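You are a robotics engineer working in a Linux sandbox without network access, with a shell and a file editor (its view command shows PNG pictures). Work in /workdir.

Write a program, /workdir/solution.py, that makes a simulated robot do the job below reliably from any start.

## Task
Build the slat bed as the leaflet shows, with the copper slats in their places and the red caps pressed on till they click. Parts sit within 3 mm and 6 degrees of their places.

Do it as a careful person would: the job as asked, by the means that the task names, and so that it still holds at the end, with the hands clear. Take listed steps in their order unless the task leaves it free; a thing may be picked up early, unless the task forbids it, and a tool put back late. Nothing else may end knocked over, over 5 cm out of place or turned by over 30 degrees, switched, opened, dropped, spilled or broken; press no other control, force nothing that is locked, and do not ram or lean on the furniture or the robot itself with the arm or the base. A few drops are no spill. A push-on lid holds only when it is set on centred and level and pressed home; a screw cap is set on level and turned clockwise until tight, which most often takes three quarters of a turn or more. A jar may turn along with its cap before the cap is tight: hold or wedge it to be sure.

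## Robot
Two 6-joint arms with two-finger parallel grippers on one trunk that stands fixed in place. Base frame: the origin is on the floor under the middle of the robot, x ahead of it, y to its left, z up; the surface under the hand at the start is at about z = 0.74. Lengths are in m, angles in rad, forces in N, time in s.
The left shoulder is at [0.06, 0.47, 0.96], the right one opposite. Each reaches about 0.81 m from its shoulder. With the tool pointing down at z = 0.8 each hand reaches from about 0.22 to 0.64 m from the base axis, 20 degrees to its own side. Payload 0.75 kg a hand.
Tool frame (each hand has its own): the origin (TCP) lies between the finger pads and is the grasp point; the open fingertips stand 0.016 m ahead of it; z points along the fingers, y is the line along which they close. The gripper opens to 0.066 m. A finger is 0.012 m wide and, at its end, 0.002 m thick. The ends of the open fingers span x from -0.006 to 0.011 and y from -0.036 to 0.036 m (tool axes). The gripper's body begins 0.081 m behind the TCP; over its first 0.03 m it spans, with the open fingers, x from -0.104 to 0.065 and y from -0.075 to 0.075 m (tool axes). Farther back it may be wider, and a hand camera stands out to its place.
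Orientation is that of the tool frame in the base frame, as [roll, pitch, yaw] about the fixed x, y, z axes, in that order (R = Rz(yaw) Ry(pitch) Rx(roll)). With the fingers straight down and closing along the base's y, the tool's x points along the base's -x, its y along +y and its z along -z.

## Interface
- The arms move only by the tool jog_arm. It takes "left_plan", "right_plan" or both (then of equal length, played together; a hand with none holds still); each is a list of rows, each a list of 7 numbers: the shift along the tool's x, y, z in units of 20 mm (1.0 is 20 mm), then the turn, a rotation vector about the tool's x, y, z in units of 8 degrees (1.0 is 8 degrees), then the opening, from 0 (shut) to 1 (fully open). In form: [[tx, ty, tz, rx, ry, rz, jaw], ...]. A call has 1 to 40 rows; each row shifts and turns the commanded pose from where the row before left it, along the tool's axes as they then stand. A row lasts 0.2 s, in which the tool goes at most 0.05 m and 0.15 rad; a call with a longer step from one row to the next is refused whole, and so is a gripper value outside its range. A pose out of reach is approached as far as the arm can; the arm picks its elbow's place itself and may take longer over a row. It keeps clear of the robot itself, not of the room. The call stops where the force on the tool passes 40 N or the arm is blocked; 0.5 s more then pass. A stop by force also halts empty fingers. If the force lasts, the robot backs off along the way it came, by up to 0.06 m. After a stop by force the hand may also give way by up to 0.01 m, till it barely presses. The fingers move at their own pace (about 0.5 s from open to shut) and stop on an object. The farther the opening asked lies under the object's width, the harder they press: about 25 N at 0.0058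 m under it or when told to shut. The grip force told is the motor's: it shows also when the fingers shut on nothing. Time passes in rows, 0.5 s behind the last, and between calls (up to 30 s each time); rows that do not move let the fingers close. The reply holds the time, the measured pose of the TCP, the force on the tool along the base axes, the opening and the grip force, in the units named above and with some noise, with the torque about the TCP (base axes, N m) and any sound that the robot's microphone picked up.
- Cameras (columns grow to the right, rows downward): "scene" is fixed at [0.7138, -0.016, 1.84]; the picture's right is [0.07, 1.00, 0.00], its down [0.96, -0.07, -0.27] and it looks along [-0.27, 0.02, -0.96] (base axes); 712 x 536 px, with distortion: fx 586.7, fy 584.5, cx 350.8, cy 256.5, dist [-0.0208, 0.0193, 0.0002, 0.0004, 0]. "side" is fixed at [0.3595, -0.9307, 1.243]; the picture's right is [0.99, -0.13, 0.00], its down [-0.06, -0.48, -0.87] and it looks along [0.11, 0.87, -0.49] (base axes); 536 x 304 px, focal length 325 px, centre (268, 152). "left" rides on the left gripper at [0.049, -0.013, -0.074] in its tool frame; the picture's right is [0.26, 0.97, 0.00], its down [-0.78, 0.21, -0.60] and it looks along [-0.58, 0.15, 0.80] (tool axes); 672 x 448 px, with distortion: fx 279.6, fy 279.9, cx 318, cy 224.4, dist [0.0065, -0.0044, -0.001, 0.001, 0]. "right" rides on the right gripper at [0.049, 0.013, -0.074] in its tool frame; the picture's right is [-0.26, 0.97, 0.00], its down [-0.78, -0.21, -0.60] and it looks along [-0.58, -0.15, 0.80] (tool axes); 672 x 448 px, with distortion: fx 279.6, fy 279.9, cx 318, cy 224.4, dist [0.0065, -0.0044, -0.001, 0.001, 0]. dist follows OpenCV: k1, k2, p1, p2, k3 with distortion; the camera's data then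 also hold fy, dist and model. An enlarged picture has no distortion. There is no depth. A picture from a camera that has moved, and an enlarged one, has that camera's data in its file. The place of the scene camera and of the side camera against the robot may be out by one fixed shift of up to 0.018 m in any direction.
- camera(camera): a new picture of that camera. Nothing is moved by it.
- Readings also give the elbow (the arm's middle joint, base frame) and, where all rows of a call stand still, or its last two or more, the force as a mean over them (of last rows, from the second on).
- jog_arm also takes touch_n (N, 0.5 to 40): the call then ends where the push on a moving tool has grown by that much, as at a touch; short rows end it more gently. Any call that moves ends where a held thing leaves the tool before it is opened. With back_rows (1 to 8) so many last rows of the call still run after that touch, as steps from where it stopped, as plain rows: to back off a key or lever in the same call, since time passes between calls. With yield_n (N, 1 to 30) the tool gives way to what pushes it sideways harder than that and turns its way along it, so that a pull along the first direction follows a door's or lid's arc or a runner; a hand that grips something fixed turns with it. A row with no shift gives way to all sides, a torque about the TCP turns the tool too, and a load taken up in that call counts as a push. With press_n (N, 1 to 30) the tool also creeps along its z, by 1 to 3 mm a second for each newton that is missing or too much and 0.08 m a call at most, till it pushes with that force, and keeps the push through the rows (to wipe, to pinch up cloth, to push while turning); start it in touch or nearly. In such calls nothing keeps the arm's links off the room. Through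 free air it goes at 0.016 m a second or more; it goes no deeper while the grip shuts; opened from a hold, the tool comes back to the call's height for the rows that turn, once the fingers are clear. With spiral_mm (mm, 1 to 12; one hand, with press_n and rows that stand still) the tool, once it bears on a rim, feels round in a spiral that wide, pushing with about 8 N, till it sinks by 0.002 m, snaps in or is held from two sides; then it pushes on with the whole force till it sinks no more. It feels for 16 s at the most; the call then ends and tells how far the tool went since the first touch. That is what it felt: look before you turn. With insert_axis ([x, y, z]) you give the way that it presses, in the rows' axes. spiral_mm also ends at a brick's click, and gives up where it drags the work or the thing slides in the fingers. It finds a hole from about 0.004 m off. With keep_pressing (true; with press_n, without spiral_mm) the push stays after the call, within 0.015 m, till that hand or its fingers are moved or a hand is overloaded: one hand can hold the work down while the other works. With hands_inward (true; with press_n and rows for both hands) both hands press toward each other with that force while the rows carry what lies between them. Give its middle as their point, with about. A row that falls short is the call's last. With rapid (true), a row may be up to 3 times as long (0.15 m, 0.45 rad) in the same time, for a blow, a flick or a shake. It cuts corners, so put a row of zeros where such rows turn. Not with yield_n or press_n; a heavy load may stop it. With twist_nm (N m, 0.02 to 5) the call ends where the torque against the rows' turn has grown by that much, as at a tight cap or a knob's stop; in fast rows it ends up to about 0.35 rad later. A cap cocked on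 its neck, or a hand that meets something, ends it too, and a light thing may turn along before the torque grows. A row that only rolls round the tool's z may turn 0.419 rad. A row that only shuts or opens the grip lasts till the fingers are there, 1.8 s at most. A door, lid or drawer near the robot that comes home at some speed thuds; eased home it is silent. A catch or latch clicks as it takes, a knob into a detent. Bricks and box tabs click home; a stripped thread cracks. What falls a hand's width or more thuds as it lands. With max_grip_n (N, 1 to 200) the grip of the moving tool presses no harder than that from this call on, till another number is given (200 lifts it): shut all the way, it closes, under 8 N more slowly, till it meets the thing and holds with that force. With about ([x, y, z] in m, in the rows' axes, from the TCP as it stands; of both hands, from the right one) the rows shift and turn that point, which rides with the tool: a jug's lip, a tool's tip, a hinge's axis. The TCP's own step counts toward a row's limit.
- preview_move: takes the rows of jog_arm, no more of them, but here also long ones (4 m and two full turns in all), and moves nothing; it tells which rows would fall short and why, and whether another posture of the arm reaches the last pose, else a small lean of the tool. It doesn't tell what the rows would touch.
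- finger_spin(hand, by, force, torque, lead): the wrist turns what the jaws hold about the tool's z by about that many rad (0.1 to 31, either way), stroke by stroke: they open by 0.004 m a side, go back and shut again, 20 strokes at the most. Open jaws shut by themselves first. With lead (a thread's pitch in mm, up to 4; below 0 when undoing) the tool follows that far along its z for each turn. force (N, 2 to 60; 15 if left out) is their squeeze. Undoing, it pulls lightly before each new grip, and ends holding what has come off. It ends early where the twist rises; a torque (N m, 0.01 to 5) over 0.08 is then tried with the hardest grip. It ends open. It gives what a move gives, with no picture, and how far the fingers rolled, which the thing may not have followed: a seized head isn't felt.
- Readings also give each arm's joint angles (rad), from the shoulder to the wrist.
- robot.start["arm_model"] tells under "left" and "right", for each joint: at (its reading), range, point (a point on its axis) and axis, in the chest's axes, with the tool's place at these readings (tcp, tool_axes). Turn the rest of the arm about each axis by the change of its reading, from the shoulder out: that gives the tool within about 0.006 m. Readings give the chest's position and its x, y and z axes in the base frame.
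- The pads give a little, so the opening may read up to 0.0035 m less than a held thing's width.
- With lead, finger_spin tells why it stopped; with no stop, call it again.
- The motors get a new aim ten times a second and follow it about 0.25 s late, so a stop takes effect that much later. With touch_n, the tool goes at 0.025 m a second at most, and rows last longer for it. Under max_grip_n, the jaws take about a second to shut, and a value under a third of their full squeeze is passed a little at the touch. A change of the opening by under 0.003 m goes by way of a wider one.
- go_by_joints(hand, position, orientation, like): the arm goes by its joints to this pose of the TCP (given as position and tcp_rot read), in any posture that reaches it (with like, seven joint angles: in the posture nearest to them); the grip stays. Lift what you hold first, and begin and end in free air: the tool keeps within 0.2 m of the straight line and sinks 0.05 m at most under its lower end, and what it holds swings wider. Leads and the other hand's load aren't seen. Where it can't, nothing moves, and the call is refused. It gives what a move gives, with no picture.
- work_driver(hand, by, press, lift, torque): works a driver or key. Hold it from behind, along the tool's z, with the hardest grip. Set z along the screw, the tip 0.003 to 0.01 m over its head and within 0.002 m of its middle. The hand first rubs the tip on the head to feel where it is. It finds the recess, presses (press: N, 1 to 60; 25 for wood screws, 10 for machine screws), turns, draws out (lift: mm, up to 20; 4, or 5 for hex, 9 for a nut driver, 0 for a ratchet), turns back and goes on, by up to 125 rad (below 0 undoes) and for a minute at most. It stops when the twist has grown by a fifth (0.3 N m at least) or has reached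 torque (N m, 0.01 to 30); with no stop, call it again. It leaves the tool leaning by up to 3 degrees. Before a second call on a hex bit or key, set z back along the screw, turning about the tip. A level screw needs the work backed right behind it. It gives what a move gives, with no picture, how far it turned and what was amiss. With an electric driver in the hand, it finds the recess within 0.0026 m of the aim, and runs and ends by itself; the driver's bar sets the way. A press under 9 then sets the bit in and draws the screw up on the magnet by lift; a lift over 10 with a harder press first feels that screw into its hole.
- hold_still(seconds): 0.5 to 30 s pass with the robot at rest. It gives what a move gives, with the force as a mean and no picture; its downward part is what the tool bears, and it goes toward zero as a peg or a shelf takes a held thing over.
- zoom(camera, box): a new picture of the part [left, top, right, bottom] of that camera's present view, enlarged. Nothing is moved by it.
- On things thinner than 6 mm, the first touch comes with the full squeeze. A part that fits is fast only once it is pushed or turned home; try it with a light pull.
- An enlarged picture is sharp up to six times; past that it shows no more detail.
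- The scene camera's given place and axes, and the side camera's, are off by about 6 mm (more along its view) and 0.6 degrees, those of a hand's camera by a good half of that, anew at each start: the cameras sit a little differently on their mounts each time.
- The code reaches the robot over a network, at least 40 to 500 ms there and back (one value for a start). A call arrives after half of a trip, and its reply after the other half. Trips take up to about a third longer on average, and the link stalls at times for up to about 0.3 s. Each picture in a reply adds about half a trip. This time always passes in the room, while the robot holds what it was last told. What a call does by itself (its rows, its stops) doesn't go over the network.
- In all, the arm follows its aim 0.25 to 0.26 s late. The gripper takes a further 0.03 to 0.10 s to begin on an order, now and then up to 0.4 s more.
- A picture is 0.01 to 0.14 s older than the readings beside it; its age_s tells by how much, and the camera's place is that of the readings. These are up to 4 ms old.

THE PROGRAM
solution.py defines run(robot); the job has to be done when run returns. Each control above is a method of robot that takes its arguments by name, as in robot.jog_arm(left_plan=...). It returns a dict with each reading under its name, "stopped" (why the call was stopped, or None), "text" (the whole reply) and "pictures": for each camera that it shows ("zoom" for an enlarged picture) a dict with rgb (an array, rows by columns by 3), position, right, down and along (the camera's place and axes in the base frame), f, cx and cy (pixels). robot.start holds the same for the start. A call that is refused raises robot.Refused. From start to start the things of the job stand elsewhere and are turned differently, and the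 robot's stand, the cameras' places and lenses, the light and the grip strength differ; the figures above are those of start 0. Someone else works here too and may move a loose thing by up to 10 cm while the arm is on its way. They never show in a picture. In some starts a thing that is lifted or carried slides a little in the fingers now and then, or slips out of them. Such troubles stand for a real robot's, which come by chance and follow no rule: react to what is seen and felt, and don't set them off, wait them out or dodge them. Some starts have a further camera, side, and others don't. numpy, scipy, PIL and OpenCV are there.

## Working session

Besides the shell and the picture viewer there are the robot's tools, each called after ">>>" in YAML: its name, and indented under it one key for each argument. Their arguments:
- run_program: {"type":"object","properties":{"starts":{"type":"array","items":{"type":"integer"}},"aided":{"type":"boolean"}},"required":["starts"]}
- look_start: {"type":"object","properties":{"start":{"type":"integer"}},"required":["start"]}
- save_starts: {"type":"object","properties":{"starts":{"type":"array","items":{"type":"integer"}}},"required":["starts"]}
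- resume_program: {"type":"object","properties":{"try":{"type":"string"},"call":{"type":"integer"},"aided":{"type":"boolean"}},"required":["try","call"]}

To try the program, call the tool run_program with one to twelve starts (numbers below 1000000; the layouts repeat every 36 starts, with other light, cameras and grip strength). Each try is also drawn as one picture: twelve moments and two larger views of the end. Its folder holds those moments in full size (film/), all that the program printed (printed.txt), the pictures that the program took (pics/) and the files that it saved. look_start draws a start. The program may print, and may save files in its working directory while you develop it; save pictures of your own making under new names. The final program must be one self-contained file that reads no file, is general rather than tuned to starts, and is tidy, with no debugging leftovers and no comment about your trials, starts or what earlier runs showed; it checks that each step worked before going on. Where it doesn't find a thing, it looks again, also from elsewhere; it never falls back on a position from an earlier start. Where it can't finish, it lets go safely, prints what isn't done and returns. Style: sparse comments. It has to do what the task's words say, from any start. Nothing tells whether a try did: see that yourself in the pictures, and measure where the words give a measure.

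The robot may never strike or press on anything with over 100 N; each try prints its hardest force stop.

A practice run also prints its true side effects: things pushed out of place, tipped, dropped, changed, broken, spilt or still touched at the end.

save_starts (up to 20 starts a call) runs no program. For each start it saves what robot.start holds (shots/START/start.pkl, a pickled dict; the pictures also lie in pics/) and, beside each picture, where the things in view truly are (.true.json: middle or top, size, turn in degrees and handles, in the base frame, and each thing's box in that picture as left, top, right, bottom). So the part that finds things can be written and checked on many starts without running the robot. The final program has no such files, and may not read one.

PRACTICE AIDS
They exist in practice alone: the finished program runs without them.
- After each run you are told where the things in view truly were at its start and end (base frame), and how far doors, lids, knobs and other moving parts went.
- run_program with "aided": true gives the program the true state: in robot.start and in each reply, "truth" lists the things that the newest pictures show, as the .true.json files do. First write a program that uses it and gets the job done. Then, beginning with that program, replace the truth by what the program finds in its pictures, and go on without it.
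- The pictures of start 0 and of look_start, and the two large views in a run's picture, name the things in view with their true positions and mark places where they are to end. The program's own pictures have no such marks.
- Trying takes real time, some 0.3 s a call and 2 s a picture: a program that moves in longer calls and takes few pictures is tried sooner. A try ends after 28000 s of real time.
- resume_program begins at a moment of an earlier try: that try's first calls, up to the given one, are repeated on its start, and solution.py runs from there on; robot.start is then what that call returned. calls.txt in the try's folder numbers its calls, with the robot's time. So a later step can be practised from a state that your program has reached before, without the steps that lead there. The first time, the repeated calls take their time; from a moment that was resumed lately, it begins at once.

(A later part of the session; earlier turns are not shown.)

```bash
cd /workdir; cat src/c_arm.py src/d_cell.py
```

```text
# ---------------------------------------------------------------- arms

UPPER_ARM, ELBOW_SET, FOREARM, WRIST_TO_TOOL = 0.3, 0.0596, 0.3, 0.1997
JOINT_LOW = np.array([-2.9, -1.2, 0.42, -2.2, 0.22, -2.95])
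JOINT_HIGH = np.array([2.9, 1.195, 2.75, 2.2, 2.1, 2.95])
FLEX = spread(0.6, 0.15)        # what the model of an arm leaves unexplained in any one posture
GIVE = np.array([4, 4.2, 3.8, 8, 8, 8]) * MM      # rad that the joints yield per N m
PAD = np.array([3, 0, 10]) * MM
ROW = np.repeat([0.02, np.radians(8)], 3)
PLATE, COLUMN = (0.131, 0.13, -0.123), 0.115      # the trunk from a shoulder: its plate's corner, an arm's foot
SLIGHT = np.array([0.6, 1.5, 1.5, 1.5, 1.5, 1.5]) * MM      # joint moves that are not worth making


def links(q):
    """Poses of upper arm, forearm and tool, from the shoulder."""
    upper = rot_z(q[0]) @ rot_y(q[1])
    fore = upper @ rot_y(q[2])
    tool = fore @ rot_z(q[3]) @ rot_y(q[4]) @ rot_z(q[5])
    elbow = upper @ (ELBOW_SET, 0, UPPER_ARM)
    return pose(R=upper), pose(elbow, fore), pose(elbow + FOREARM * fore[:, 2] + WRIST_TO_TOOL * tool[:, 2], tool)


def joint_axes(q, base):
    """Twists of the tool (velocity at the world's origin, spin) per turn of each joint."""
    upper, fore, tool = (base @ T for T in links(q))
    spins = np.array([base[:3, 2], upper[:3, 1], fore[:3, 1], fore[:3, 2],
                      fore[:3, :3] @ rot_z(q[3])[:, 1], tool[:3, 2]])
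    pivots = [base[:3, 3]] * 2 + [fore[:3, 3]] + [tool[:3, 3] - WRIST_TO_TOOL * tool[:3, 2]] * 3
    return np.vstack([np.cross(pivots, spins).T, spins.T])


def posture(T):
    """Joint angles, elbow up, for a tool pose given from the shoulder; None out of reach."""
    x, y, z = T[:3, 3] - WRIST_TO_TOOL * T[:3, 2]
    upper, kink = np.hypot(ELBOW_SET, UPPER_ARM), np.arctan2(ELBOW_SET, UPPER_ARM)
    cosine = (x * x + y * y + z * z - upper ** 2 - FOREARM ** 2) / (2 * upper * FOREARM)
    if abs(cosine) > 1:
        return None
    bend, waist = np.arccos(cosine), np.arctan2(y, x)
    lift = np.arctan2(np.hypot(x, y), z) - np.arctan2(FOREARM * np.sin(bend), upper + FOREARM * cosine) - kink
    M = (rot_z(waist) @ rot_y(lift + bend + kink)).T @ T[:3, :3]
    return np.array([waist, lift, bend + kink, np.arctan2(M[1, 2], M[0, 2]), np.arccos(np.clip(M[2, 2], -1, 1)),
                     np.arctan2(M[2, 1], -M[2, 0])])


def trail(q, weight=0):
    """How far the joints end from their aims when they came upward (first row) or downward in angle."""
    out = np.sin(q[1] + 0.2)
    torque = -weight * joint_axes(q, pose(-links(q)[2][:3, 3]))[2]
    return MM * (np.array([[-1.6, 3 + 6 * out, 1.7, -1.5, 1, -1.4], [1.6, 17 + 27 * out, 12, 1.5, 3.8, 1.4]])
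                 + torque * [[0, 2.2, 3.8, 8, 8, 0], [0, 6.3, 3.8, 8, 8, 0]])


def eased(steps):
    return (1 - np.cos(np.pi * np.arange(1, steps + 1) / steps)) / 2


class Joints(Node):
    """The chain from shoulder to tool; its deviations are the errors of the joint readings."""
    q = np.zeros(6)

    @property
    def error(self):
        return self.world.x[self.slots]

    @property
    def local(self):
        return links(self.q + self.error)[2]

    def axes(self):
        return joint_axes(self.q + self.error, self.parent.T)


def camera_pose(picture):
    u, _, vt = np.linalg.svd(np.c_[picture["right"], picture["down"], picture["along"]])
    return pose(picture["position"], u @ vt)


class Arm:
    def __init__(self, world, start, side):
        self.side, self.outward = side, 1 if side == "left" else -1
        self.signs = np.array([-1, 1, 1, -1, 1, -1]) if side == "left" else np.ones(6)
        self.shoulder = np.add(start["chest position"], start["arm_model"][side]["point"][1])
        self.base = Node(world, pose(self.shoulder), spread(6, 0.8))
        self.joints = Joints(world, pose(), np.array([15, 20, 20, 40, 50, 50]) * MM, self.base)
        self.tool = Node(world, pose(), FLEX, self.joints)
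        self.pads = Node(world, pose(PAD), spread(0, 0), self.tool)
        self.joints.q = self.angles(start)
        self.aim_at(self.q)
        mount = inv(pose(self.shoulder) @ links(self.q)[2]) @ camera_pose(start["pictures"][side])
        self.camera = Node(world, mount, spread(3, 0.45), self.tool)
        self.rest = np.array([1.45 * self.outward, -0.2, 1.85, 0, 1.4, 0])
        self.opening = self.asked = FULL_OPENING
        self.held, self.grip, self.busy = None, None, False

    @property
    def q(self):
        return self.joints.q

    @property
    def T(self):
        return self.tool.T

    @property
    def lost(self):
        """Whether the fingers have shut further than what they held allows."""
        return self.held is not None and self.opening < self.grip.width / 3

    def angles(self, reply):
        """The coarse joint readings, made to agree with the finer reading of the tool's position."""
        q = np.delete(reply[self.side + "_joint angles"], 2) * self.signs
        at = links(q)[2][:3, 3]
        return q + np.linalg.pinv(joint_axes(q, pose(-at))[:3]) @ (reply[self.side + "_position"] - self.shoulder - at)

    def update(self, reply):
        q = self.angles(reply)
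        self.tool.fade(np.exp(-np.linalg.norm(q - self.q) / 0.5), FLEX)
        self.joints.q, self.opening = q, reply[self.side + "_opening"]

    def aim_at(self, q):
        self.aim, self.command = q, links(q)[2]

    def solve(self, T, spare=0.0):
        q = posture(inv(self.base.T) @ T @ inv(self.tool.local))
        if q is not None:
            q = q - self.joints.error
            if (q > JOINT_LOW + spare).all() and (q < JOINT_HIGH - spare).all() \
                    and q[2] > JOINT_LOW[2] + min(5 * spare, 0.15) \
                    and (spare < 0 or T[0, 3] > 0.38 or self.off_trunk(q)):
                return q
        return None

    def off_trunk(self, q):
        points = carry(links(q)[2], np.vstack([HAND.skin[::2], finger_shape(66).vertices])) * (1, self.outward, 1)
        return (points > PLATE).any(1).all() and np.linalg.norm(points[:, :2], axis=1).min() > COLUMN

    def need(self, T):
        q = self.solve(T, -0.02)
        if q is None:
            raise Trouble(f"the {self.side} hand cannot reach {T[:3, 3].round(3)}")
        return q

    def drawn_in(self, T):
        """The pose, brought nearer to the shoulder if it lies just out of reach."""
        inward = (self.shoulder - T[:3, 3]) * (1, 1, 0)
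        poses = (pose(d * inward / np.linalg.norm(inward)) @ T for d in np.arange(0, 0.06, 0.003))
        return next((P for P in poses if self.solve(P, 0.002) is not None), T)

    def bodies(self, q=None, opening=None, loaded=True):
        base = self.base.T
        upper, fore, tool = (base @ T for T in links((self.q if q is None else q) + self.joints.error))
        tool = tool @ self.tool.local
        out = gripper(tool, self.opening if opening is None else opening) + [(LINK, fore), (LINK, upper)]
        if self.held and loaded:
            out.append((self.held.shape, tool @ inv(self.T) @ self.held.T))
        return out

    def line(self, *poses, start=None):
        """Postures along straight lines from the tool's pose through these."""
        out = []
        for A, B in zip([self.T if start is None else start, *poses], poses):
            move = untwist(inv(A) @ B)
            length = max(np.linalg.norm(move[:3]), np.linalg.norm(move[3:]) / 5)
            out += [self.need(A @ twist(share * move)) for share in eased(1 + int(np.sqrt(length / 0.002)))]
        return out

    def swing(self, first, last):
        """Postures from one to another, the arm tipped up where anything would hang too low."""
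        steps = 2 + int(np.abs((last - first) * (1.8, 1.8, 1.2, 1, 1, 1)).max() / 0.1)
        floor = min(CRUISE, *(lowest(self.bodies(q)) for q in (first, last)))
        out = []
        for share in eased(steps):
            q = first + share * (last - first)
            for _ in range(3):
                bodies = self.bodies(q)
                short = floor - lowest(bodies)
                if short > MM:
                    q = q - (0, short / max(0.3, np.linalg.norm(bodies[0][1][:2, 3] - self.shoulder[:2])), 0, 0, 0, 0)
            out.append(q)
        return out

    def lead(self, postures):
        """Aims that lead each joint by as much as friction and weight make it trail."""
        at, lag, way, out = self.q, self.q - self.aim, np.zeros(6), []
        for q in postures:
            moving = (abs(q - at) > SLIGHT) | ((q - at) * way > 0)
            way = np.where(moving, np.sign(q - at), way)
            lag = np.where(moving, np.where(way > 0, *trail(q, self.held.kind.weight if self.held else 0)), lag)
            at = np.where(moving, q, at)
            out.append(at - lag)
        return out

    def rows(self, aims):
        """Steps of jog_arm, without the jaw, through the aims. The robot takes them to two decimals."""
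        out = []
        for aim in aims:
            for count in itertools.count(1):
                poses = [links(self.aim + (aim - self.aim) * i / count)[2] for i in range(count + 1)]
                steps = np.array([untwist(inv(A) @ B) for A, B in zip(poses, poses[1:])])
                if (np.linalg.norm(steps.reshape(-1, 2, 3), axis=2) < (0.048, 0.145)).all():
                    break
            for T in poses[1:]:
                row = (untwist(inv(self.command) @ T) / ROW).round(2)
                self.command = self.command @ twist(row * ROW)
                out.append(row.tolist())
            self.aim = aim
        return out

    def miss(self, T, marks):
        """Level and upright distance of points that ride on the tool from where they lie at a pose."""
        error = carry(self.T, marks) - carry(T, marks)
        return np.linalg.norm(error[:, :2], axis=1).max(), abs(error[:, 2]).max()

    def lookout(self, tool):
        """The pose from which the hand looks at a grip before it goes down to it."""
        T = backed(tool, 0.075)
        if self.solve(T) is None:
            T = raised(backed(tool, 0.03), 0.05)
        return self.drawn_in(raised(T, max(0, CRUISE - lowest(gripper(T, FULL_OPENING)))))

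    def viewpoints(self, target, distances, elevations, swings, rolls=(0,)):
        """Postures from which the hand's camera looks between the fingers at the target."""
        eye = self.camera.local[:3, 3]
        sight = (0, 0, -0.005) - eye
        sight /= np.linalg.norm(sight)
        axis = np.cross(sight, (0, 0, 1))
        straighten = twist(np.r_[0, 0, 0, axis / np.linalg.norm(axis) * np.arccos(sight[2])])[:3, :3]
        bearing = np.arctan2(*(target - self.shoulder)[1::-1])
        for distance, elevation, swing, roll in itertools.product(distances, elevations, swings, rolls):
            R = pointing(bearing + np.radians(swing), np.radians(90 - elevation)) @ rot_z(np.radians(roll))
            T = pose(target - distance * R[:, 2] - R @ straighten @ eye, R @ straighten)
            q = self.solve(T, 0.08)
            if q is not None and T[0, 3] > 0.18 and lowest(self.bodies(q, FULL_OPENING)) > CRUISE + 0.015:
                yield q


def gripper(T, opening):
    return [(finger_shape(int(np.ceil(opening / MM))), T), (HAND, T)]


# ---------------------------------------------------------------- grips

LEANS = (-30, -20, -10, 0, 10, 20, 28, 35, 42, 48)

# at: pose of the part, turned as the grip sees it
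Hold = namedtuple("Hold", "cost grip at tool q")


class Grip:
    """A pose of the tool in the frame of a part."""

    def __init__(self, T, spot, cost=0.0):
        self.T, self.spot, self.cost = T, spot, cost
        self.width, self.wide = spot.width * MM, (spot.width + spot.wide) * MM
        self.proper = spot.cost < MAKESHIFT


@functools.lru_cache(None)
def grips(kind):
    out = []
    for spot in kind.spots:
        for offset, wall, lean in itertools.product(spot.offsets, spot.walls, LEANS):
            R = pointing(spot.heading, np.radians(lean))
            tip = spot.tip - min(R[2] @ (x, 0, 16.5) for x in (-3, 10))
            T = pose(R=rot_x(spot.roll)) @ pose((offset * MM - R[0] @ PAD, wall * MM - R[1] @ PAD, tip * MM), R)
            slant = (2 if spot.push else 0.7) * (lean / 40) ** 2 + 1.5 * (lean > 45)
            off_centre = (offset / 45) ** 2 if kind.shape is not FRAME else 0
            out.append(Grip(T, spot, spot.cost + slant + off_centre))
    return out


def strain(q):
    """Cost of a posture near the ends of the arm's ranges, at full stretch or with a straight wrist."""
    excess = np.maximum(0, [(q[1] - 1.03) / 0.2, (0.85 - q[2]) / 0.3, (0.6 - q[4]) / 0.3,
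                            abs(q[3]) - 1.1, abs(q[5]) - 2.3])
    return excess @ excess


def holds(arm, kind, T, choice):
    """Those of the grips that an arm can reach, and lift from, on a part at a pose."""
    out = []
    for turn in range(kind.turns):
        at = T @ flat(0, 0, 0, 2 * np.pi * turn / kind.turns)
        for grip in choice:
            tool = at @ grip.T
            q = arm.solve(tool, 0.02) if tool[2, 2] < -0.5 else None
            if q is not None and all(arm.solve(P, 0.02) is not None for P in (raised(tool, 0.05), backed(tool, 0.035))):
                out.append(Hold(grip.cost + strain(q) + 6 * tool[2, 1] ** 2, grip, at, tool, q))
    return out


@functools.lru_cache(None)
def grips_agree(first, second, turn):
    """Whether two hands have room on one part."""
    A, B = first.T, flat(0, 0, 0, np.pi * turn) @ second.T
    if abs(A[0, 3] - B[0, 3]) < 0.04 or (A[0, 3] - B[0, 3]) * (A[0, 2] - B[0, 2]) >= 0:
        return False
    return all(gap(gripper(backed(A, i), first.wide), gripper(backed(B, j), 0.03), 0.015) >= 0.015
               for i, j in ((0, 0), (0, 0.04), (0.04, 0)))


# ---------------------------------------------------------------- the robot

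class Cell:
    """Moves the arms, takes pictures and keeps what is known of the table."""

    def __init__(self, robot):
        self.robot, self.world, start = robot, World(), robot.start
        self.arms = [Arm(self.world, start, side) for side in ("left", "right")]
        self.pictures = start["pictures"]
        self.scene = Node(self.world, camera_pose(self.pictures["scene"]), spread((11, 11, 14), 0.6))
        self.lenses = {name: Node(self.world, pose(), spread(0, 0)) for name in ("scene", "left", "right")}
        self.things, self.bounds = [], []
        self.adrift = True
        self.part = None        # the part being worked on

    def other(self, arm):
        return self.arms[arm is self.arms[0]]

    def bodies(self, *but):
        return [thing.body for thing in self.things if thing not in but]

    def arm_bodies(self):
        return [body for arm in self.arms for body in arm.bodies(loaded=False)]

    def fit_to(self, view, things):
        return Fit(view, things, lambda: self.bodies() + (view.arms or self.arm_bodies()))

    def act(self, control, **arguments):
        try:
            reply = control(**arguments)
        except self.robot.Refused as refusal:
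            stopped = str(refusal)
        else:
            stopped = reply["stopped"] or "".join(re.findall(r".*out of reach.*", reply["text"]))
            if self.part and re.search(r"heard:.*(snap|click)", reply["text"]):
                self.part.clicked = True
            for arm in self.arms:
                arm.update(reply)
        if stopped:
            self.adrift = True
            for arm in self.arms:
                arm.aim_at(arm.q)
            raise Trouble(stopped)

    def send(self, aims, wait=0):
        """Plays aims, given for one arm or both, after so many rows that leave time for the jaws."""
        rows = {arm: [[0] * 6] * wait + arm.rows(aims[arm]) for arm in aims}
        count = max(map(len, rows.values())) + 2
        plans = {arm.side + "_plan": [row + [arm.asked / FULL_OPENING] for row in (plan + [[0] * 6] * count)[:count]]
                 for arm, plan in rows.items()}
        for i in range(0, count, 40):
            self.act(self.robot.jog_arm, **{name: plan[i:i + 40] for name, plan in plans.items()})

    def move(self, arm, postures, opening=None):
        if opening is not None:
            arm.asked = opening
        self.send({arm: arm.lead(postures)}, wait=0 if opening is None else 2)
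        if arm.lost:
            raise Trouble(f"the {arm.held.name} is no longer in the hand")

    def jump(self, arm, q):
        """Goes to a posture by the joints, which also makes the commanded pose a known one."""
        T = pose(arm.shoulder) @ links(q)[2]
        angles = [np.arctan2(T[2, 1], T[2, 2]), -np.arcsin(T[2, 0]), yaw_of(T)]
        arm.aim_at(q)
        self.act(self.robot.go_by_joints, hand=arm.side, position=T[:3, 3].tolist(),
                 orientation=list(map(float, angles)), like=np.insert(q * arm.signs, 2, 0).tolist())

    def crowded(self, arm, postures, room=0.02):
        others = self.other(arm).bodies()
        return any(gap(arm.bodies(q), others, room) < room for q in postures[::-2])

    def rise(self, arm):
        """Postures that take the hand, or what it holds, up to where it can travel."""
        short = CRUISE - lowest(arm.bodies())
        if short < 3 * MM:
            return []
        clear = backed(arm.T, min(0.035, short))
        if arm.held or arm.solve(clear) is None:
            clear = arm.drawn_in(raised(arm.T, min(0.045, short)))
        top = raised(clear, arm.T[2, 3] + short + MM - clear[2, 3])
        return arm.line(top) if arm.held and arm.solve(top) is not None else arm.line(clear, arm.drawn_in(top))

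    def passage(self, arm, first, last, room):
        """A swing between two postures that keeps off the other arm, drawn in or turned aside if need be."""
        def detours(q):
            drawn_in = np.r_[q[0], -0.35, 1.95, q[3:]]
            aside = [q + np.r_[turn, -0.1, 0.15, 0, 0, 0] for turn in (0.3, -0.3, 0.6, -0.6)]
            return [[], [(q + drawn_in) / 2], [drawn_in]] + [[via] for via in aside]

        @functools.lru_cache(None)
        def leg(a, b):
            path = arm.swing(np.array(a), np.array(b))
            free = not self.crowded(arm, path, room) and all(gap(arm.bodies(q), bounds) > 0 for q in path[::2])
            return path if free else None

        bounds = self.bounds if all(gap(arm.bodies(q), self.bounds) > 0 for q in (first, last)) else []
        ways = [[first, *out, *back, last] for out in detours(first) for back in detours(last)]
        for stops in sorted(ways, key=lambda w: len(w) / 10 + np.linalg.norm(np.diff(w, axis=0)[:, :3], axis=1).sum()):
            legs = [(tuple(a), tuple(b)) for a, b in zip(stops, stops[1:])]
            if all(leg(*ends) for ends in legs):
                return [q for ends in legs for q in leg(*ends)]
        return None

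    def travel(self, arm, q, then=(), opening=None):
        """Goes up, over to a posture and on along straight lines; an idle other arm makes way."""
        up, onward, other = self.rise(arm), arm.line(*then, start=arm.bodies(q)[0][1]), self.other(arm)
        first = (up or [arm.q])[-1]
        if not (other.held or other.busy or q is arm.rest) and self.crowded(arm, up + arm.swing(first, q) + onward):
            self.travel(other, other.rest)
        path = self.passage(arm, first, q, 0.02) or self.passage(arm, first, q, 0.008)
        if path is None or self.crowded(arm, onward, 0.008):
            raise Trouble("the arms are in each other's way")
        if up and opening is not None:
            self.move(arm, up)
            up = []
        self.move(arm, up + path + onward, opening)

    def park(self):
        for arm in sorted(self.arms, key=lambda a: -a.T[2, 3]):
            if self.adrift or abs(arm.q - arm.rest).max() > 0.1:
                self.travel(arm, arm.rest, opening=None if arm.held else FULL_OPENING)
        if self.adrift:
            for arm in self.arms:
                self.jump(arm, arm.rest)
            self.adrift = False

    def shoot(self, arm=None, focus=None):
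        """A picture by the scene camera or a hand's, enlarged around the focus points if any."""
        if any(hand.held for hand in self.arms):        # a part that has caught may still be sliding in
            self.act(self.robot.hold_still, seconds=0.5)
        name = arm.side if arm else "scene"
        lens = self.lenses[name]
        if arm:
            lens.reset(pose(), spread(0.15, 0.06), arm.camera)
        else:
            lens.reset(pose(), spread((0.3, 0.3, 1), 0.02), self.scene)
        picture = None
        if focus is not None:
            data, local = self.pictures[name], carry(inv(lens.T), focus)
            size = np.array(data["rgb"].shape[1::-1])
            u = (data["cx"], data["cy"]) + data["f"] * local[:, :2] / np.maximum(local[:, 2:], 0.03)
            half = size / 2 * max(1 / 6, (np.ptp(u, axis=0) / size).max())
            if (half < 0.4 * size).all():
                middle = np.clip((u.min(0) + u.max(0)) / 2, half, size - half)
                box = np.r_[middle - half, middle + half].tolist()
                picture = self.robot.zoom(camera=name, box=box)["pictures"]["zoom"]
        return View(picture or self.robot.camera(camera=name)["pictures"][name], lens,
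                    None if arm else self.arm_bodies())

    def rating(self, fit):
        """The share of its first thing's edges that a fit finds, or 0 if the fit cannot be right."""
        main = fit.things[0]
        shape = main.shape
        middle = carry(fit.T, shape.box.mean(0))
        places = [carry(inv(t.T), middle) for t in self.things if t.shape is shape and t is not main]
        on_twin = any(((at > shape.low - 2 * MM) & (at < shape.high + 2 * MM)).all() for at in places)
        sunk = lowest([(shape, fit.T)]) < TABLE - 4 * MM
        astray = any(t.shape is FRAME and fit.count[t] > 60 and fit.share[t] < 0.35 for t in fit.things)
        return 0 if fit.count[main] < 8 or on_twin or sunk or astray else fit.share[main]

    def match(self, view, things, leeway=(), least=0.45):
        """Fits things to a picture, and takes the result if the first of them is really there.

        A poor fit is tried again with the leeway: nodes and how much further they may have moved."""
        main, fit = things[0], self.fit_to(view, things)
        for node, sigma in leeway:
            if fit.count[main] >= 8 and self.rating(fit) < main.shape.usual:
                tight = self.world.cov.copy()
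                node.loosen(sigma)
                wider = self.fit_to(view, things)
                if self.rating(wider) > max(0.6, self.rating(fit) + 0.13):
                    fit = wider
                else:
                    self.world.cov = tight
        if self.rating(fit) < least:
            return False
        fit.accept()
        return True

    def around(self, thing, margin=0.02):
        return carry(thing.T, corners(*zip(thing.shape.low - margin, thing.shape.high + margin)))
```

```bash
cd /workdir; sed -n 1,430p src/e_job.py
```

```text
# ---------------------------------------------------------------- the job

# seat: pose in the frame; entry: height over the seat at which the part begins to go in;
# depth: how far it is lowered from there to see whether it does
Step = namedtuple("Step", "name kind seat entry depth")
# turn: the turn of the part, among those that leave it alike, in which the hand takes it
Leg = namedtuple("Leg", "arm turn end")


def seat(x, y, z, yaw=0.0):
    return flat(x * MM, y * MM, z * MM, yaw)


def leaflet():
    steel = [slot for slot in range(1, 11) if slot not in COPPER_SLOTS]
    slat_base = COMB_BASE + NOTCH_FLOOR
    steps = [Step("pan", PAN, seat(0, 0, FLOOR), 0, 0)]
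    steps += [Step("comb", COMB, seat(0, y, COMB_BASE), (BLOCK_TOP - COMB_BASE) * MM, 0.015) for y in (COMB_Y, -COMB_Y)]
    steps += [Step(name, SLAT, seat(NOTCHES[slot - 1], 0, slat_base, np.pi / 2), (COMB_TOP - NOTCH_FLOOR) * MM, 0.012)
              for name, slots in (("copper slat", COPPER_SLOTS), ("steel slat", steel)) for slot in slots]
    steps += [Step("fence", FENCE, seat(0, y, BLOCK_TOP), (PIN_TOP - BLOCK_TOP) * MM, 0.009) for y in (PIN_Y, -PIN_Y)]
    steps += [Step("cap", CAP, seat(x, y, CAP_REST), (PIN_TOP - CAP_REST) * MM, 0.006)
              for x in (PIN_X, -PIN_X) for y in (PIN_Y, -PIN_Y)]
    return steps


ROUGH = spread((5, 5, 0.3), (0.1, 0.1, 1.5))
ROCKED = spread(1.5, (0.8, 0.5, 0.5))
IN_HOLDER = spread((1.2, 0.5, 0.3), (0.5, 0.1, 0.25))
IN_PADS = spread((1.2, 0.25, 1.2), (0.4, 1.0, 0.25))
SLIP = spread((1.5, 0.05, 1.5), (0.1, 1.5, 0.05))
SETTLE = spread(1.5, (1.5, 0.7, 0.7))
TUMBLED = spread((5, 2, 2), (5, 1.5, 1.5))
EASY = 2.5                      # cost of a route that is neither steep nor far stretched


class Job(Cell):
    def __init__(self, robot):
        super().__init__(robot)
        self.todo = leaflet()
        self.frame = self.tray = self.rack = None
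        self.edge = None
        self.tried = Counter()      # the grips used so far in the present step

    # ------------------------------------------------------------ finding things

    def add(self, name, shape, T, sigma, kind=None, parent=None):
        self.things.append(Thing(name, shape, Node(self.world, T, sigma, parent), kind))
        return self.things[-1]

    def parts(self, name):
        return [t for t in self.things if t.name.endswith(name)]

    def grounded(self, T):
        """The pose set down on the floor of a tray or on the table."""
        on_tray = any((abs(carry(inv(t.T), T[:3, 3]))[:2] < t.shape.high[:2]).all() for t in (self.tray, self.rack) if t)
        return flat(T[0, 3], T[1, 3], TABLE + TRAY_FLOOR * MM * on_tray, yaw_of(T))

    def contents(self, holder):
        return [t for t in self.things if t.node.parent is holder.node]

    def places(self, thing, view):
        """Where an overview shows what may be the thing, on the table or a tray."""
        twins = [t for t in self.parts(thing.name) if t is not thing and t.T[2, 3] > TABLE - 0.01]
        old, eye = thing.T, view.node.T[:3, 3]
        for T in sorted(candidates(view, thing.name), key=lambda T: np.linalg.norm(T[:2, 3] - old[:2, 3]) > 0.15):
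            ray = (raised(T, 0.012)[:3, 3] - eye) / (T[2, 3] + 0.012 - eye[2])
            if any(distance_to(*t.body, (eye + ray * (t.T[2, 3] + 0.01 - eye[2]))[None], 0.02) < 0.01 for t in twins):
                continue
            if thing.kind:
                T = self.grounded(T @ flat(0, 0, 0, yaw_of(self.tray.T) * (thing.kind is CAP)))
                body = [(thing.shape, raised(T, 0.002))]
                if not self.edge - 0.04 < T[0, 3] < self.bounds[0][1][0, 3] + 0.12 \
                        or gap(body, [self.bounds[0], self.rack.body]) <= 0 \
                        or gap(body, [self.tray.body, self.frame.body], 0.3) >= 0.3:
                    continue
            ahead = (self.frame.T[:3, 3] - T[:3, 3]) @ T[:3, 1] if thing is self.tray else old[:3, 0] @ T[:3, 0]
            yield T if ahead >= 0 else T @ flat(0, 0, 0, np.pi)

    def locate(self, thing, view, arm):
        """Tries the places where a thing has been and those an overview suggests, each with an enlarged picture."""
        old, parent = thing.node.local, thing.node.parent
        for T, holder in thing.homes + [(T, None) for T in self.places(thing, view)]:
            thing.node.reset(T, 2 * SETTLE if holder else ROUGH * (1, 1, 1, 1, 1, thing.kind is not CAP), holder)
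            if holder is None:
                self.follow(thing, arm.camera if arm else self.scene)
            context = self.contents(thing) + [t for t in self.things if t.node is holder]
            close_up = self.shoot(arm, self.around(thing, 0.03))
            if self.match(close_up, [thing] + context, least=0.58 if thing.kind is CAP else 0.45) \
                    or thing.kind is CAP and holder is None and self.identify(thing, [close_up], T, []):
                return True
        thing.node.reset(old, ROUGH, parent)
        return False

    def follow(self, thing, camera):
        """A place read off a picture shares that camera's error."""
        eye, at, S = camera.T[:3, 3], thing.T[:3, 3], camera.sensitivity()
        shift = S[:3] + np.cross(S[3:].T, at).T
        shift -= np.outer((at - eye) / (at - eye)[2], shift[2])
        shift -= np.outer(np.cross((0, 0, 1), at), S[5])
        G = np.eye(len(self.world.x))
        G[thing.node.slots] += np.linalg.solve(thing.node.axes(), np.vstack([shift, np.zeros((2, len(G))), S[5]]))
        self.world.cov = G @ self.world.cov @ G.T

    def overviews(self):
        """Pictures of the table: by the scene camera, then from above by each free hand."""
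        for _ in range(2):
            self.park()
            yield self.shoot(), None
        for arm, side in itertools.product(self.arms, (0.08, 0.35)):
            target = np.array([self.edge + 0.2, side * arm.outward, TABLE])
            options = [q for q in arm.viewpoints(target, (0.42, 0.35), (70, 55), (0, -30, 30))
                       if gap(arm.bodies(q), self.bounds) > 0.015]
            if options and not arm.held:
                self.travel(arm, options[0], opening=FULL_OPENING)
                yield self.shoot(arm), arm

    def find(self, *missing):
        for view, arm in self.overviews():
            missing = [thing for thing in missing if not self.locate(thing, view, arm)]
            if not missing:
                return
        raise Trouble(f"cannot find the {missing[0].name}")

    def survey(self):
        away = flat(0, 0, 0)
        for arm in self.arms:
            self.jump(arm, arm.rest)
        self.adrift = False
        self.edge = Chart(self.shoot(), 0).table_edge()
        self.frame = self.add("frame", FRAME, away, ROUGH)
        self.tray = self.add("tray", TRAY, away, ROUGH)
        self.rack = self.add("rack", RACK, away, ROUGH)
        for y in TRAY_COMBS:
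            self.add("comb", COMB.shape, seat(0, y, HOLDER_FLOOR), IN_HOLDER, COMB, self.tray.node)
        for y in NOTCHES:
            self.add("slat", SLAT.shape, seat(0, y, HOLDER_FLOOR), IN_HOLDER, SLAT, self.rack.node)
        self.find(self.frame, self.tray, self.rack)
        self.bounds = [self.backdrop(self.frame.T[1, 3] - 0.34)]
        self.tell_slats()
        self.find(*(self.add(kind.name, kind.shape, away, ROUGH, kind) for kind in (PAN, FENCE, FENCE)))
        self.close_bounds()

    def backdrop(self, y):
        return BACKDROP, flat(max(t.box()[:, 0].max() for t in self.things) + 0.04, y, TABLE)

    def close_bounds(self):
        """The first bound covers the leaflet behind the frame; beside it, parts may stand farther back."""
        sides = np.concatenate([thing.box()[:, 1] for thing in self.things])
        self.bounds[1:] = [self.backdrop(self.bounds[0][1][1, 3] - BACKDROP.high[1])]
        self.bounds += [(KERB, flat(0, y, TABLE)) for y in (sides.min() - 0.22, sides.max() + 0.22)]

    def find_caps(self):
        self.park()
        self.edge = Chart(self.shoot(), 0).table_edge()
        self.things = [t for t in self.things if t.kind is not CAP]
        self.find(*(self.add("cap", CAP.shape, flat(0, 0, 0), ROUGH, CAP) for _ in range(4)))
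        self.close_bounds()

    def tell_slats(self):
        view = self.shoot(focus=self.around(self.rack))
        top = np.linspace((-0.055, 0, 0.039), (0.055, 0, 0.039), 40)

        def redness(slat):
            colour = view.colour(carry(slat.T, top))
            return np.median(colour[:, 0] - colour[:, 2])

        for rank, slat in enumerate(sorted(self.parts("slat"), key=redness, reverse=True)):
            slat.name = "copper slat" if rank < len(COPPER_SLOTS) else "steel slat"

    def calibrate(self, arm):
        """Looks at known things from the postures in which the arm is least known."""
        supply = min((self.tray, self.rack), key=lambda t: np.linalg.norm(t.T[:3, 3] - arm.shoulder))
        middle = (self.frame.T[:3, 3] + supply.T[:3, 3]) / 2
        options = []
        for distances in ((0.24, 0.33), (0.42,), (0.5,), (0.6,)):
            if len(options) < 15:
                options += [(q, target) for target in (self.frame.T[:3, 3], middle)
                            for q in arm.viewpoints(target + (0, 0, 0.03), distances, (35, 55, 80), range(-60, 61, 30))
                            if gap(arm.bodies(q), self.bounds) > 0.015]

        def ignorance(option):
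            now, arm.joints.q = arm.q, option[0]
            value = doubt(arm.tool, self.frame.node, carry(arm.T, [(0.15, 0, 0), (0, 0.15, 0), (-0.15, 0, 0)]))
            arm.joints.q = now
            return value

        seen = 0
        for _ in range(min(9, len(options))):
            first = min(options, key=lambda o: strain(o[0]) + abs(o[0][3:]).max() / 3 + (o[1] is middle))
            q, _ = choice = max(options, key=ignorance) if seen else first
            options = [o for o in options if o is not choice]
            self.travel(arm, q)
            context = [supply] + self.contents(supply) + self.parts("fence") if seen else []
            seen += self.match(self.shoot(arm), [self.frame] + context)
            if seen == 5:
                return
        raise Trouble(f"the {arm.side} camera does not make out the frame")

    # ------------------------------------------------------------ planning

    def has_room(self, hold, opening, obstacles, room=1.5 * MM):
        hand = gripper(raised(hold.tool, hold.grip.spot.push / 2 * MM), opening)
        return lowest(hand) > TABLE + 1.5 * MM and gap(hand[1:], obstacles, 0.008) >= 0.008 \
            and gap(hand[:1], obstacles, 0.002) >= room

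    def route(self, part, goal, start=None, limit=np.inf):
        """The legs that take a part to a pose: one, or two with a handover. No goal: just a handover."""
        kind, obstacles = part.kind, self.bodies(part) + self.bounds
        holder = next((arm for arm in self.arms if arm.held is part and start is None), None)
        starts, ends, verdicts = {}, {}, {}
        for arm in self.arms:
            choice = grips(kind)
            if arm is holder:
                choice = [Grip(inv(part.T) @ arm.T, arm.grip.spot)]
                starts[arm] = [Hold(0, choice[0], part.T, arm.T, arm.q)]
                verdicts[id(starts[arm][0])] = True
            else:
                starts[arm] = [] if holder else holds(arm, kind, part.T if start is None else start, choice)
            choice = [grip for grip in choice if grip.proper or goal is not None and goal[2, 2] < 0.5]
            if goal is None:
                ends[arm] = [Hold(grip.cost, grip, None, None, arm.rest) for grip in choice]
            else:
                ends[arm] = holds(arm, kind, goal, choice)

        def free(hold, opening):
            if id(hold) not in verdicts:
                verdicts[id(hold)] = hold.tool is None or self.has_room(hold, opening, obstacles)
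            return verdicts[id(hold)]

        options = [(a.cost + b.cost + 0.08 * abs(a.q - b.q).max(), arm, a, arm, b)
                   for arm in self.arms for a in starts[arm] for b in ends[arm] if a.grip is b.grip and goal is not None]
        if kind is not CAP:
            options += [(a.cost + b.cost + 2.5, arm, a, self.other(arm), b)
                        for arm in self.arms for a in starts[arm] for b in ends[self.other(arm)]]
        tries, shunned = itertools.count(), Counter({key: count - 1 for key, count in self.tried.items()})
        options.sort(key=lambda o: o[0] + shunned[o[1], o[2].grip] + shunned[o[3], o[4].grip])
        for cost, giver, first, taker, last in options:
            if cost > limit or not (free(first, first.grip.wide) and free(last, last.grip.width + kind.slack * MM)):
                continue
            if giver is taker:
                return [Leg(giver, inv(part.T) @ first.at, last)]
            for turn in (0, 1):
                if grips_agree(first.grip, last.grip, turn) and next(tries) < 60:
                    if meeting := self.meeting(giver, first, taker, last, turn):
                        return [Leg(giver, inv(part.T) @ first.at, meeting), Leg(taker, flat(0, 0, 0, np.pi * turn), last)]
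        return None

    def meeting(self, giver, first, taker, last, turn):
        """How the giver holds a part out so that the taker can reach its grip."""
        options, tilt = [], pose(R=rot_x(-first.grip.spot.roll / 2))
        for x, y, yaw in itertools.product((0.32, 0.39), (-0.08, 0, 0.08), np.radians(range(0, 360, 30))):
            pair = []
            for arm, hold, k in ((giver, first, 0), (taker, last, turn)):
                at = flat(x, y, CRUISE + 0.01, yaw) @ tilt @ flat(0, 0, 0, np.pi * k)
                tool = at @ hold.grip.T
                q = arm.solve(tool, 0.08)
                if q is None or arm.solve(backed(tool, 0.09), 0.02) is None:
                    break
                pair.append(Hold(strain(q) + 0.1 * abs(q - hold.q).max(), hold.grip, at, tool, q))
            else:
                options.append(pair)
        for a, b in sorted(options, key=lambda pair: pair[0].cost + pair[1].cost)[:6]:
            apart = gap(giver.bodies(a.q, a.grip.wide, False), taker.bodies(b.q, 0.03, False), 0.015)
            if a.cost + b.cost < 2 and apart >= 0.015:
                return a
        return None

    def free_spots(self, keep_clear=()):
        """Places on the table or the trays where a cap can stand with room for the fingers."""
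        ring = np.array(circle(0, 0, 0.003, 0.028, 12) + circle(0, 0, 0.003, 0.014, 6) + [(0, 0, 0.003)])
        outer = np.array(circle(0, 0, 0.03, 0.04, 16))
        span = np.vstack([self.tray.box(), self.rack.box()])
        bodies = self.bodies() + self.bounds + list(keep_clear)
        for x in np.arange(self.edge + 0.03, span[:, 0].max(), 0.02):
            for y in np.arange(span[:, 1].min(), span[:, 1].max(), 0.02):
                T = self.grounded(flat(x, y, TABLE))
                points = carry(T, np.vstack([ring, outer]))
                if all(distance_to(*body, points, 0.002) >= 0.002 for body in bodies):
                    yield T

    # ------------------------------------------------------------ taking and putting

    def neighbours(self, part):
        holder = next((t for t in self.things if t.node is part.node.parent), None)
        if holder is None:
            return []
        near = [t for t in self.contents(holder) if t is not part and gap([t.body], [part.body], 0.04) < 0.04]
        return [holder] + near

    def poise(self, arm, thing, grip):
        """Looks at a thing from above the grip."""
        self.travel(arm, arm.need(arm.lookout(thing.T @ grip)), opening=FULL_OPENING)
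        giver = self.other(arm)
        if giver.held is thing:
            node, sigma = giver.pads, SLIP
        else:
            upright = abs(thing.T[2, :3])
            shift = (1, 0.5, 0.2) if thing.node.parent else 1.5 - 1.3 * upright
            node, sigma = thing.node, spread(shift, 0.1 + 0.2 * upright)
        node.loosen(sigma)
        if not self.match(self.shoot(arm), [thing] + self.neighbours(thing), [(node, 4 * sigma)]):
            raise Trouble(f"the {thing.name} is not where it was")

    def grasp(self, arm, thing, turn, grip):
        tool, spot, up = thing.T @ turn @ grip.T, grip.spot, rot_x(grip.spot.roll)[:, 2]
        depth = ((thing.shape.box @ up).max() - spot.tip * MM + 0.005) / -(grip.T[:3, 2] @ up)
        self.move(arm, arm.line(backed(tool, depth), raised(tool, -spot.push * MM)), grip.wide)
        if max(arm.miss(tool, [PAD])) > 5 * MM:
            raise Trouble(f"the fingers do not get down to the {thing.name}")
        self.move(arm, [], 0)
        if not max(0.8 * MM, grip.width - 3.5 * MM) < arm.opening < grip.width + 2.5 * MM:
            raise Trouble(f"the fingers missed the {thing.name}")

    def take(self, arm, part, turn, grip):
        giver = self.other(arm)
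        self.poise(arm, part, turn @ grip.T)
        if giver.held is not part:
            part.homes = [(part.node.local, part.node.parent)]
        self.grasp(arm, part, turn, grip)
        slide = untwist(inv(part.T @ turn @ grip.T) @ arm.T) * (1, 0, 1, 0, 1, 0)
        arm.pads.reset(pose(PAD), IN_PADS if grip.proper else 2 * IN_PADS, arm.tool)
        part.node.reset(inv(grip.T @ twist(slide) @ pose(PAD)), spread(0, 0), arm.pads)
        arm.held, arm.grip, part.clicked = part, grip, False
        if giver.held is part:
            giver.held = None
            self.move(giver, [], giver.grip.wide)
            self.move(giver, giver.line(backed(giver.T, 0.08)))

    def fetch(self, part, legs):
        """Takes a part and hands it on if need be. Returns the hand that then has it."""
        self.part = part
        self.tried.update((leg.arm, leg.end.grip) for leg in legs)
        for arm, turn, end in legs:
            if arm.held is not part:
                self.take(arm, part, turn, end.grip)
            if arm is not legs[-1].arm:
                self.travel(arm, end.q)
        return arm

    def release(self, arm, holder=None):
        part, arm.held = arm.held, None
        part.node.reset(part.T if holder is None else inv(holder.T) @ part.T, SETTLE, holder)
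        self.move(arm, [], arm.grip.width + part.kind.slack * MM)

    def watch(self, watcher, part, normal, elevations=(18, 28, 40)):
        """Posts a free hand where its camera has a good view of one side of a part."""
        worker = self.other(watcher)
        busy, marks = worker.bodies(), carry(part.T, part.shape.skin[::max(1, len(part.shape.skin) // 40)])
        target, solid = marks.mean(0), worker.bodies(loaded=False) + self.bodies(part)

        def merit(q):
            own = watcher.bodies(q, FULL_OPENING)
            camera = own[0][1] @ watcher.camera.local
            local, sight = carry(inv(camera), marks), target - camera[:3, 3]
            seen = (abs(local[:, :2]) < local[:, 2:] * (1.0, 0.7)).all(1) & ~hidden(camera[:3, 3], marks, solid + own[:1])
            distance = np.linalg.norm(sight)
            return seen.mean() * (0.3 + abs(sight @ normal) / distance) / np.sqrt(distance)

        options = watcher.viewpoints(target, (0.27, 0.35, 0.45), elevations, (-75, -50, -25, 0, 25, 50))
        ranked = sorted([(merit(q) - 0.3 * strain(q), q) for q in options] + [(1.35 * merit(watcher.q), None)],
                        key=lambda o: -o[0])
        for _, q in ranked:
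            if q is None:
                return self.move(watcher, [], FULL_OPENING) if watcher.asked < FULL_OPENING else None
            if gap(watcher.bodies(q, FULL_OPENING), busy + self.bounds, 0.04) >= 0.04 \
                    and not self.crowded(watcher, watcher.swing(watcher.q, q)):
                return self.travel(watcher, q, opening=FULL_OPENING)

    def inspect(self, arm, part):
        """Measures a part against the frame, with as many cameras as it takes."""
        context = [self.frame] + [t for t in self.contents(self.frame) if t.kind in (COMB, FENCE) and t is not part]
        focus, seen = self.around(part, 0.045 if part.kind is CAP else 0.025), 0
        node, sigma = (arm.pads, SLIP) if arm.held else (part.node, SETTLE)
        node.loosen(sigma)
        for camera, box in ((self.other(arm), focus), (arm, None), (None, focus)):
            seen += self.match(self.shoot(camera, box), [part] + context, [(node, 2.5 * sigma), (node, 6 * sigma)])
            if seen > 1 and doubt(part.node, self.frame.node, part.box()) < 0.45 * MM:
                break
        if not seen:
            raise Trouble(f"lost sight of the {part.name}")

    def offsets(self, part, goal):
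        """How far the lower corners of a part lie from a pose in the frame: along, across and over it."""
        ends = part.shape.box[::2] * (part.kind is not CAP, part.kind is PAN, 0)
        return carry(inv(goal) @ inv(self.frame.T) @ part.T, ends) - ends

    def sits(self, part, step):
        return all(arm.held is not part for arm in self.arms) and any(
            abs(self.offsets(part, step.seat @ flat(0, 0, 0, yaw))).max() < 2.5 * MM for yaw in (0, np.pi))

    def insert(self, arm, step, goal):
        """Lowers the held part into its seat; where it catches, lifts it and aims off by what it missed."""
        part, aim = arm.held, np.zeros(6)

        def tool_at(height):
            return self.frame.T @ raised(goal @ twist(aim), height) @ inv(part.T) @ arm.T

        hover, engaged = step.entry + 0.014, max(0, step.entry - step.depth)
        over = tool_at(max(hover, CRUISE - (self.frame.T @ goal)[2, 3]))
        self.travel(arm, arm.need(arm.drawn_in(over)), [tool_at(hover)])
        self.watch(self.other(arm), part, part.T[:3, 1])
        part.homes.append((goal, self.frame.node))
        for _ in range(8):
            self.inspect(arm, part)
            self.move(arm, arm.line(tool_at(step.entry + 0.004), tool_at(engaged)))
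            self.inspect(arm, part)
            offsets, miss = self.offsets(part, goal), untwist(inv(self.frame.T @ goal) @ part.T)
            if offsets[:, 2].max() < engaged + max(0.002, step.depth / 2) \
                    and abs(offsets[:, :2]).max() < (3 if step.entry else 1.6) * MM:
                home = raised(arm.T, -offsets[:, 2].mean() - 1.5 * MM)
                if step.entry:
                    self.move(arm, arm.line(home))
                if arm.miss(home, [PAD])[1] < 6 * MM or step.kind is CAP:
                    return self.release(arm, self.frame.node)
            miss[0] -= np.clip(miss[4] / np.radians(2), -1, 1) * MM
            aim = np.clip(aim - miss * (0.6, 0.6, 0, 0, 0, 0.5), -spread(4, 1), spread(4, 1))
            self.move(arm, arm.line(raised(arm.T, 0.01), tool_at(hover)))
        raise Trouble(f"the {part.name} does not go in")

    def set_down(self, arm, T):
        part = arm.held
        tool = T @ inv(part.T) @ arm.T
        over = arm.drawn_in(raised(tool, CRUISE - T[2, 3]))
        self.travel(arm, arm.need(over), [raised(tool, 0.01), raised(tool, -2 * MM)])
        if arm.miss(tool, [PAD])[1] > 7 * MM:
            raise Trouble(f"the {part.name} does not get down to the table")
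        self.release(arm)
```

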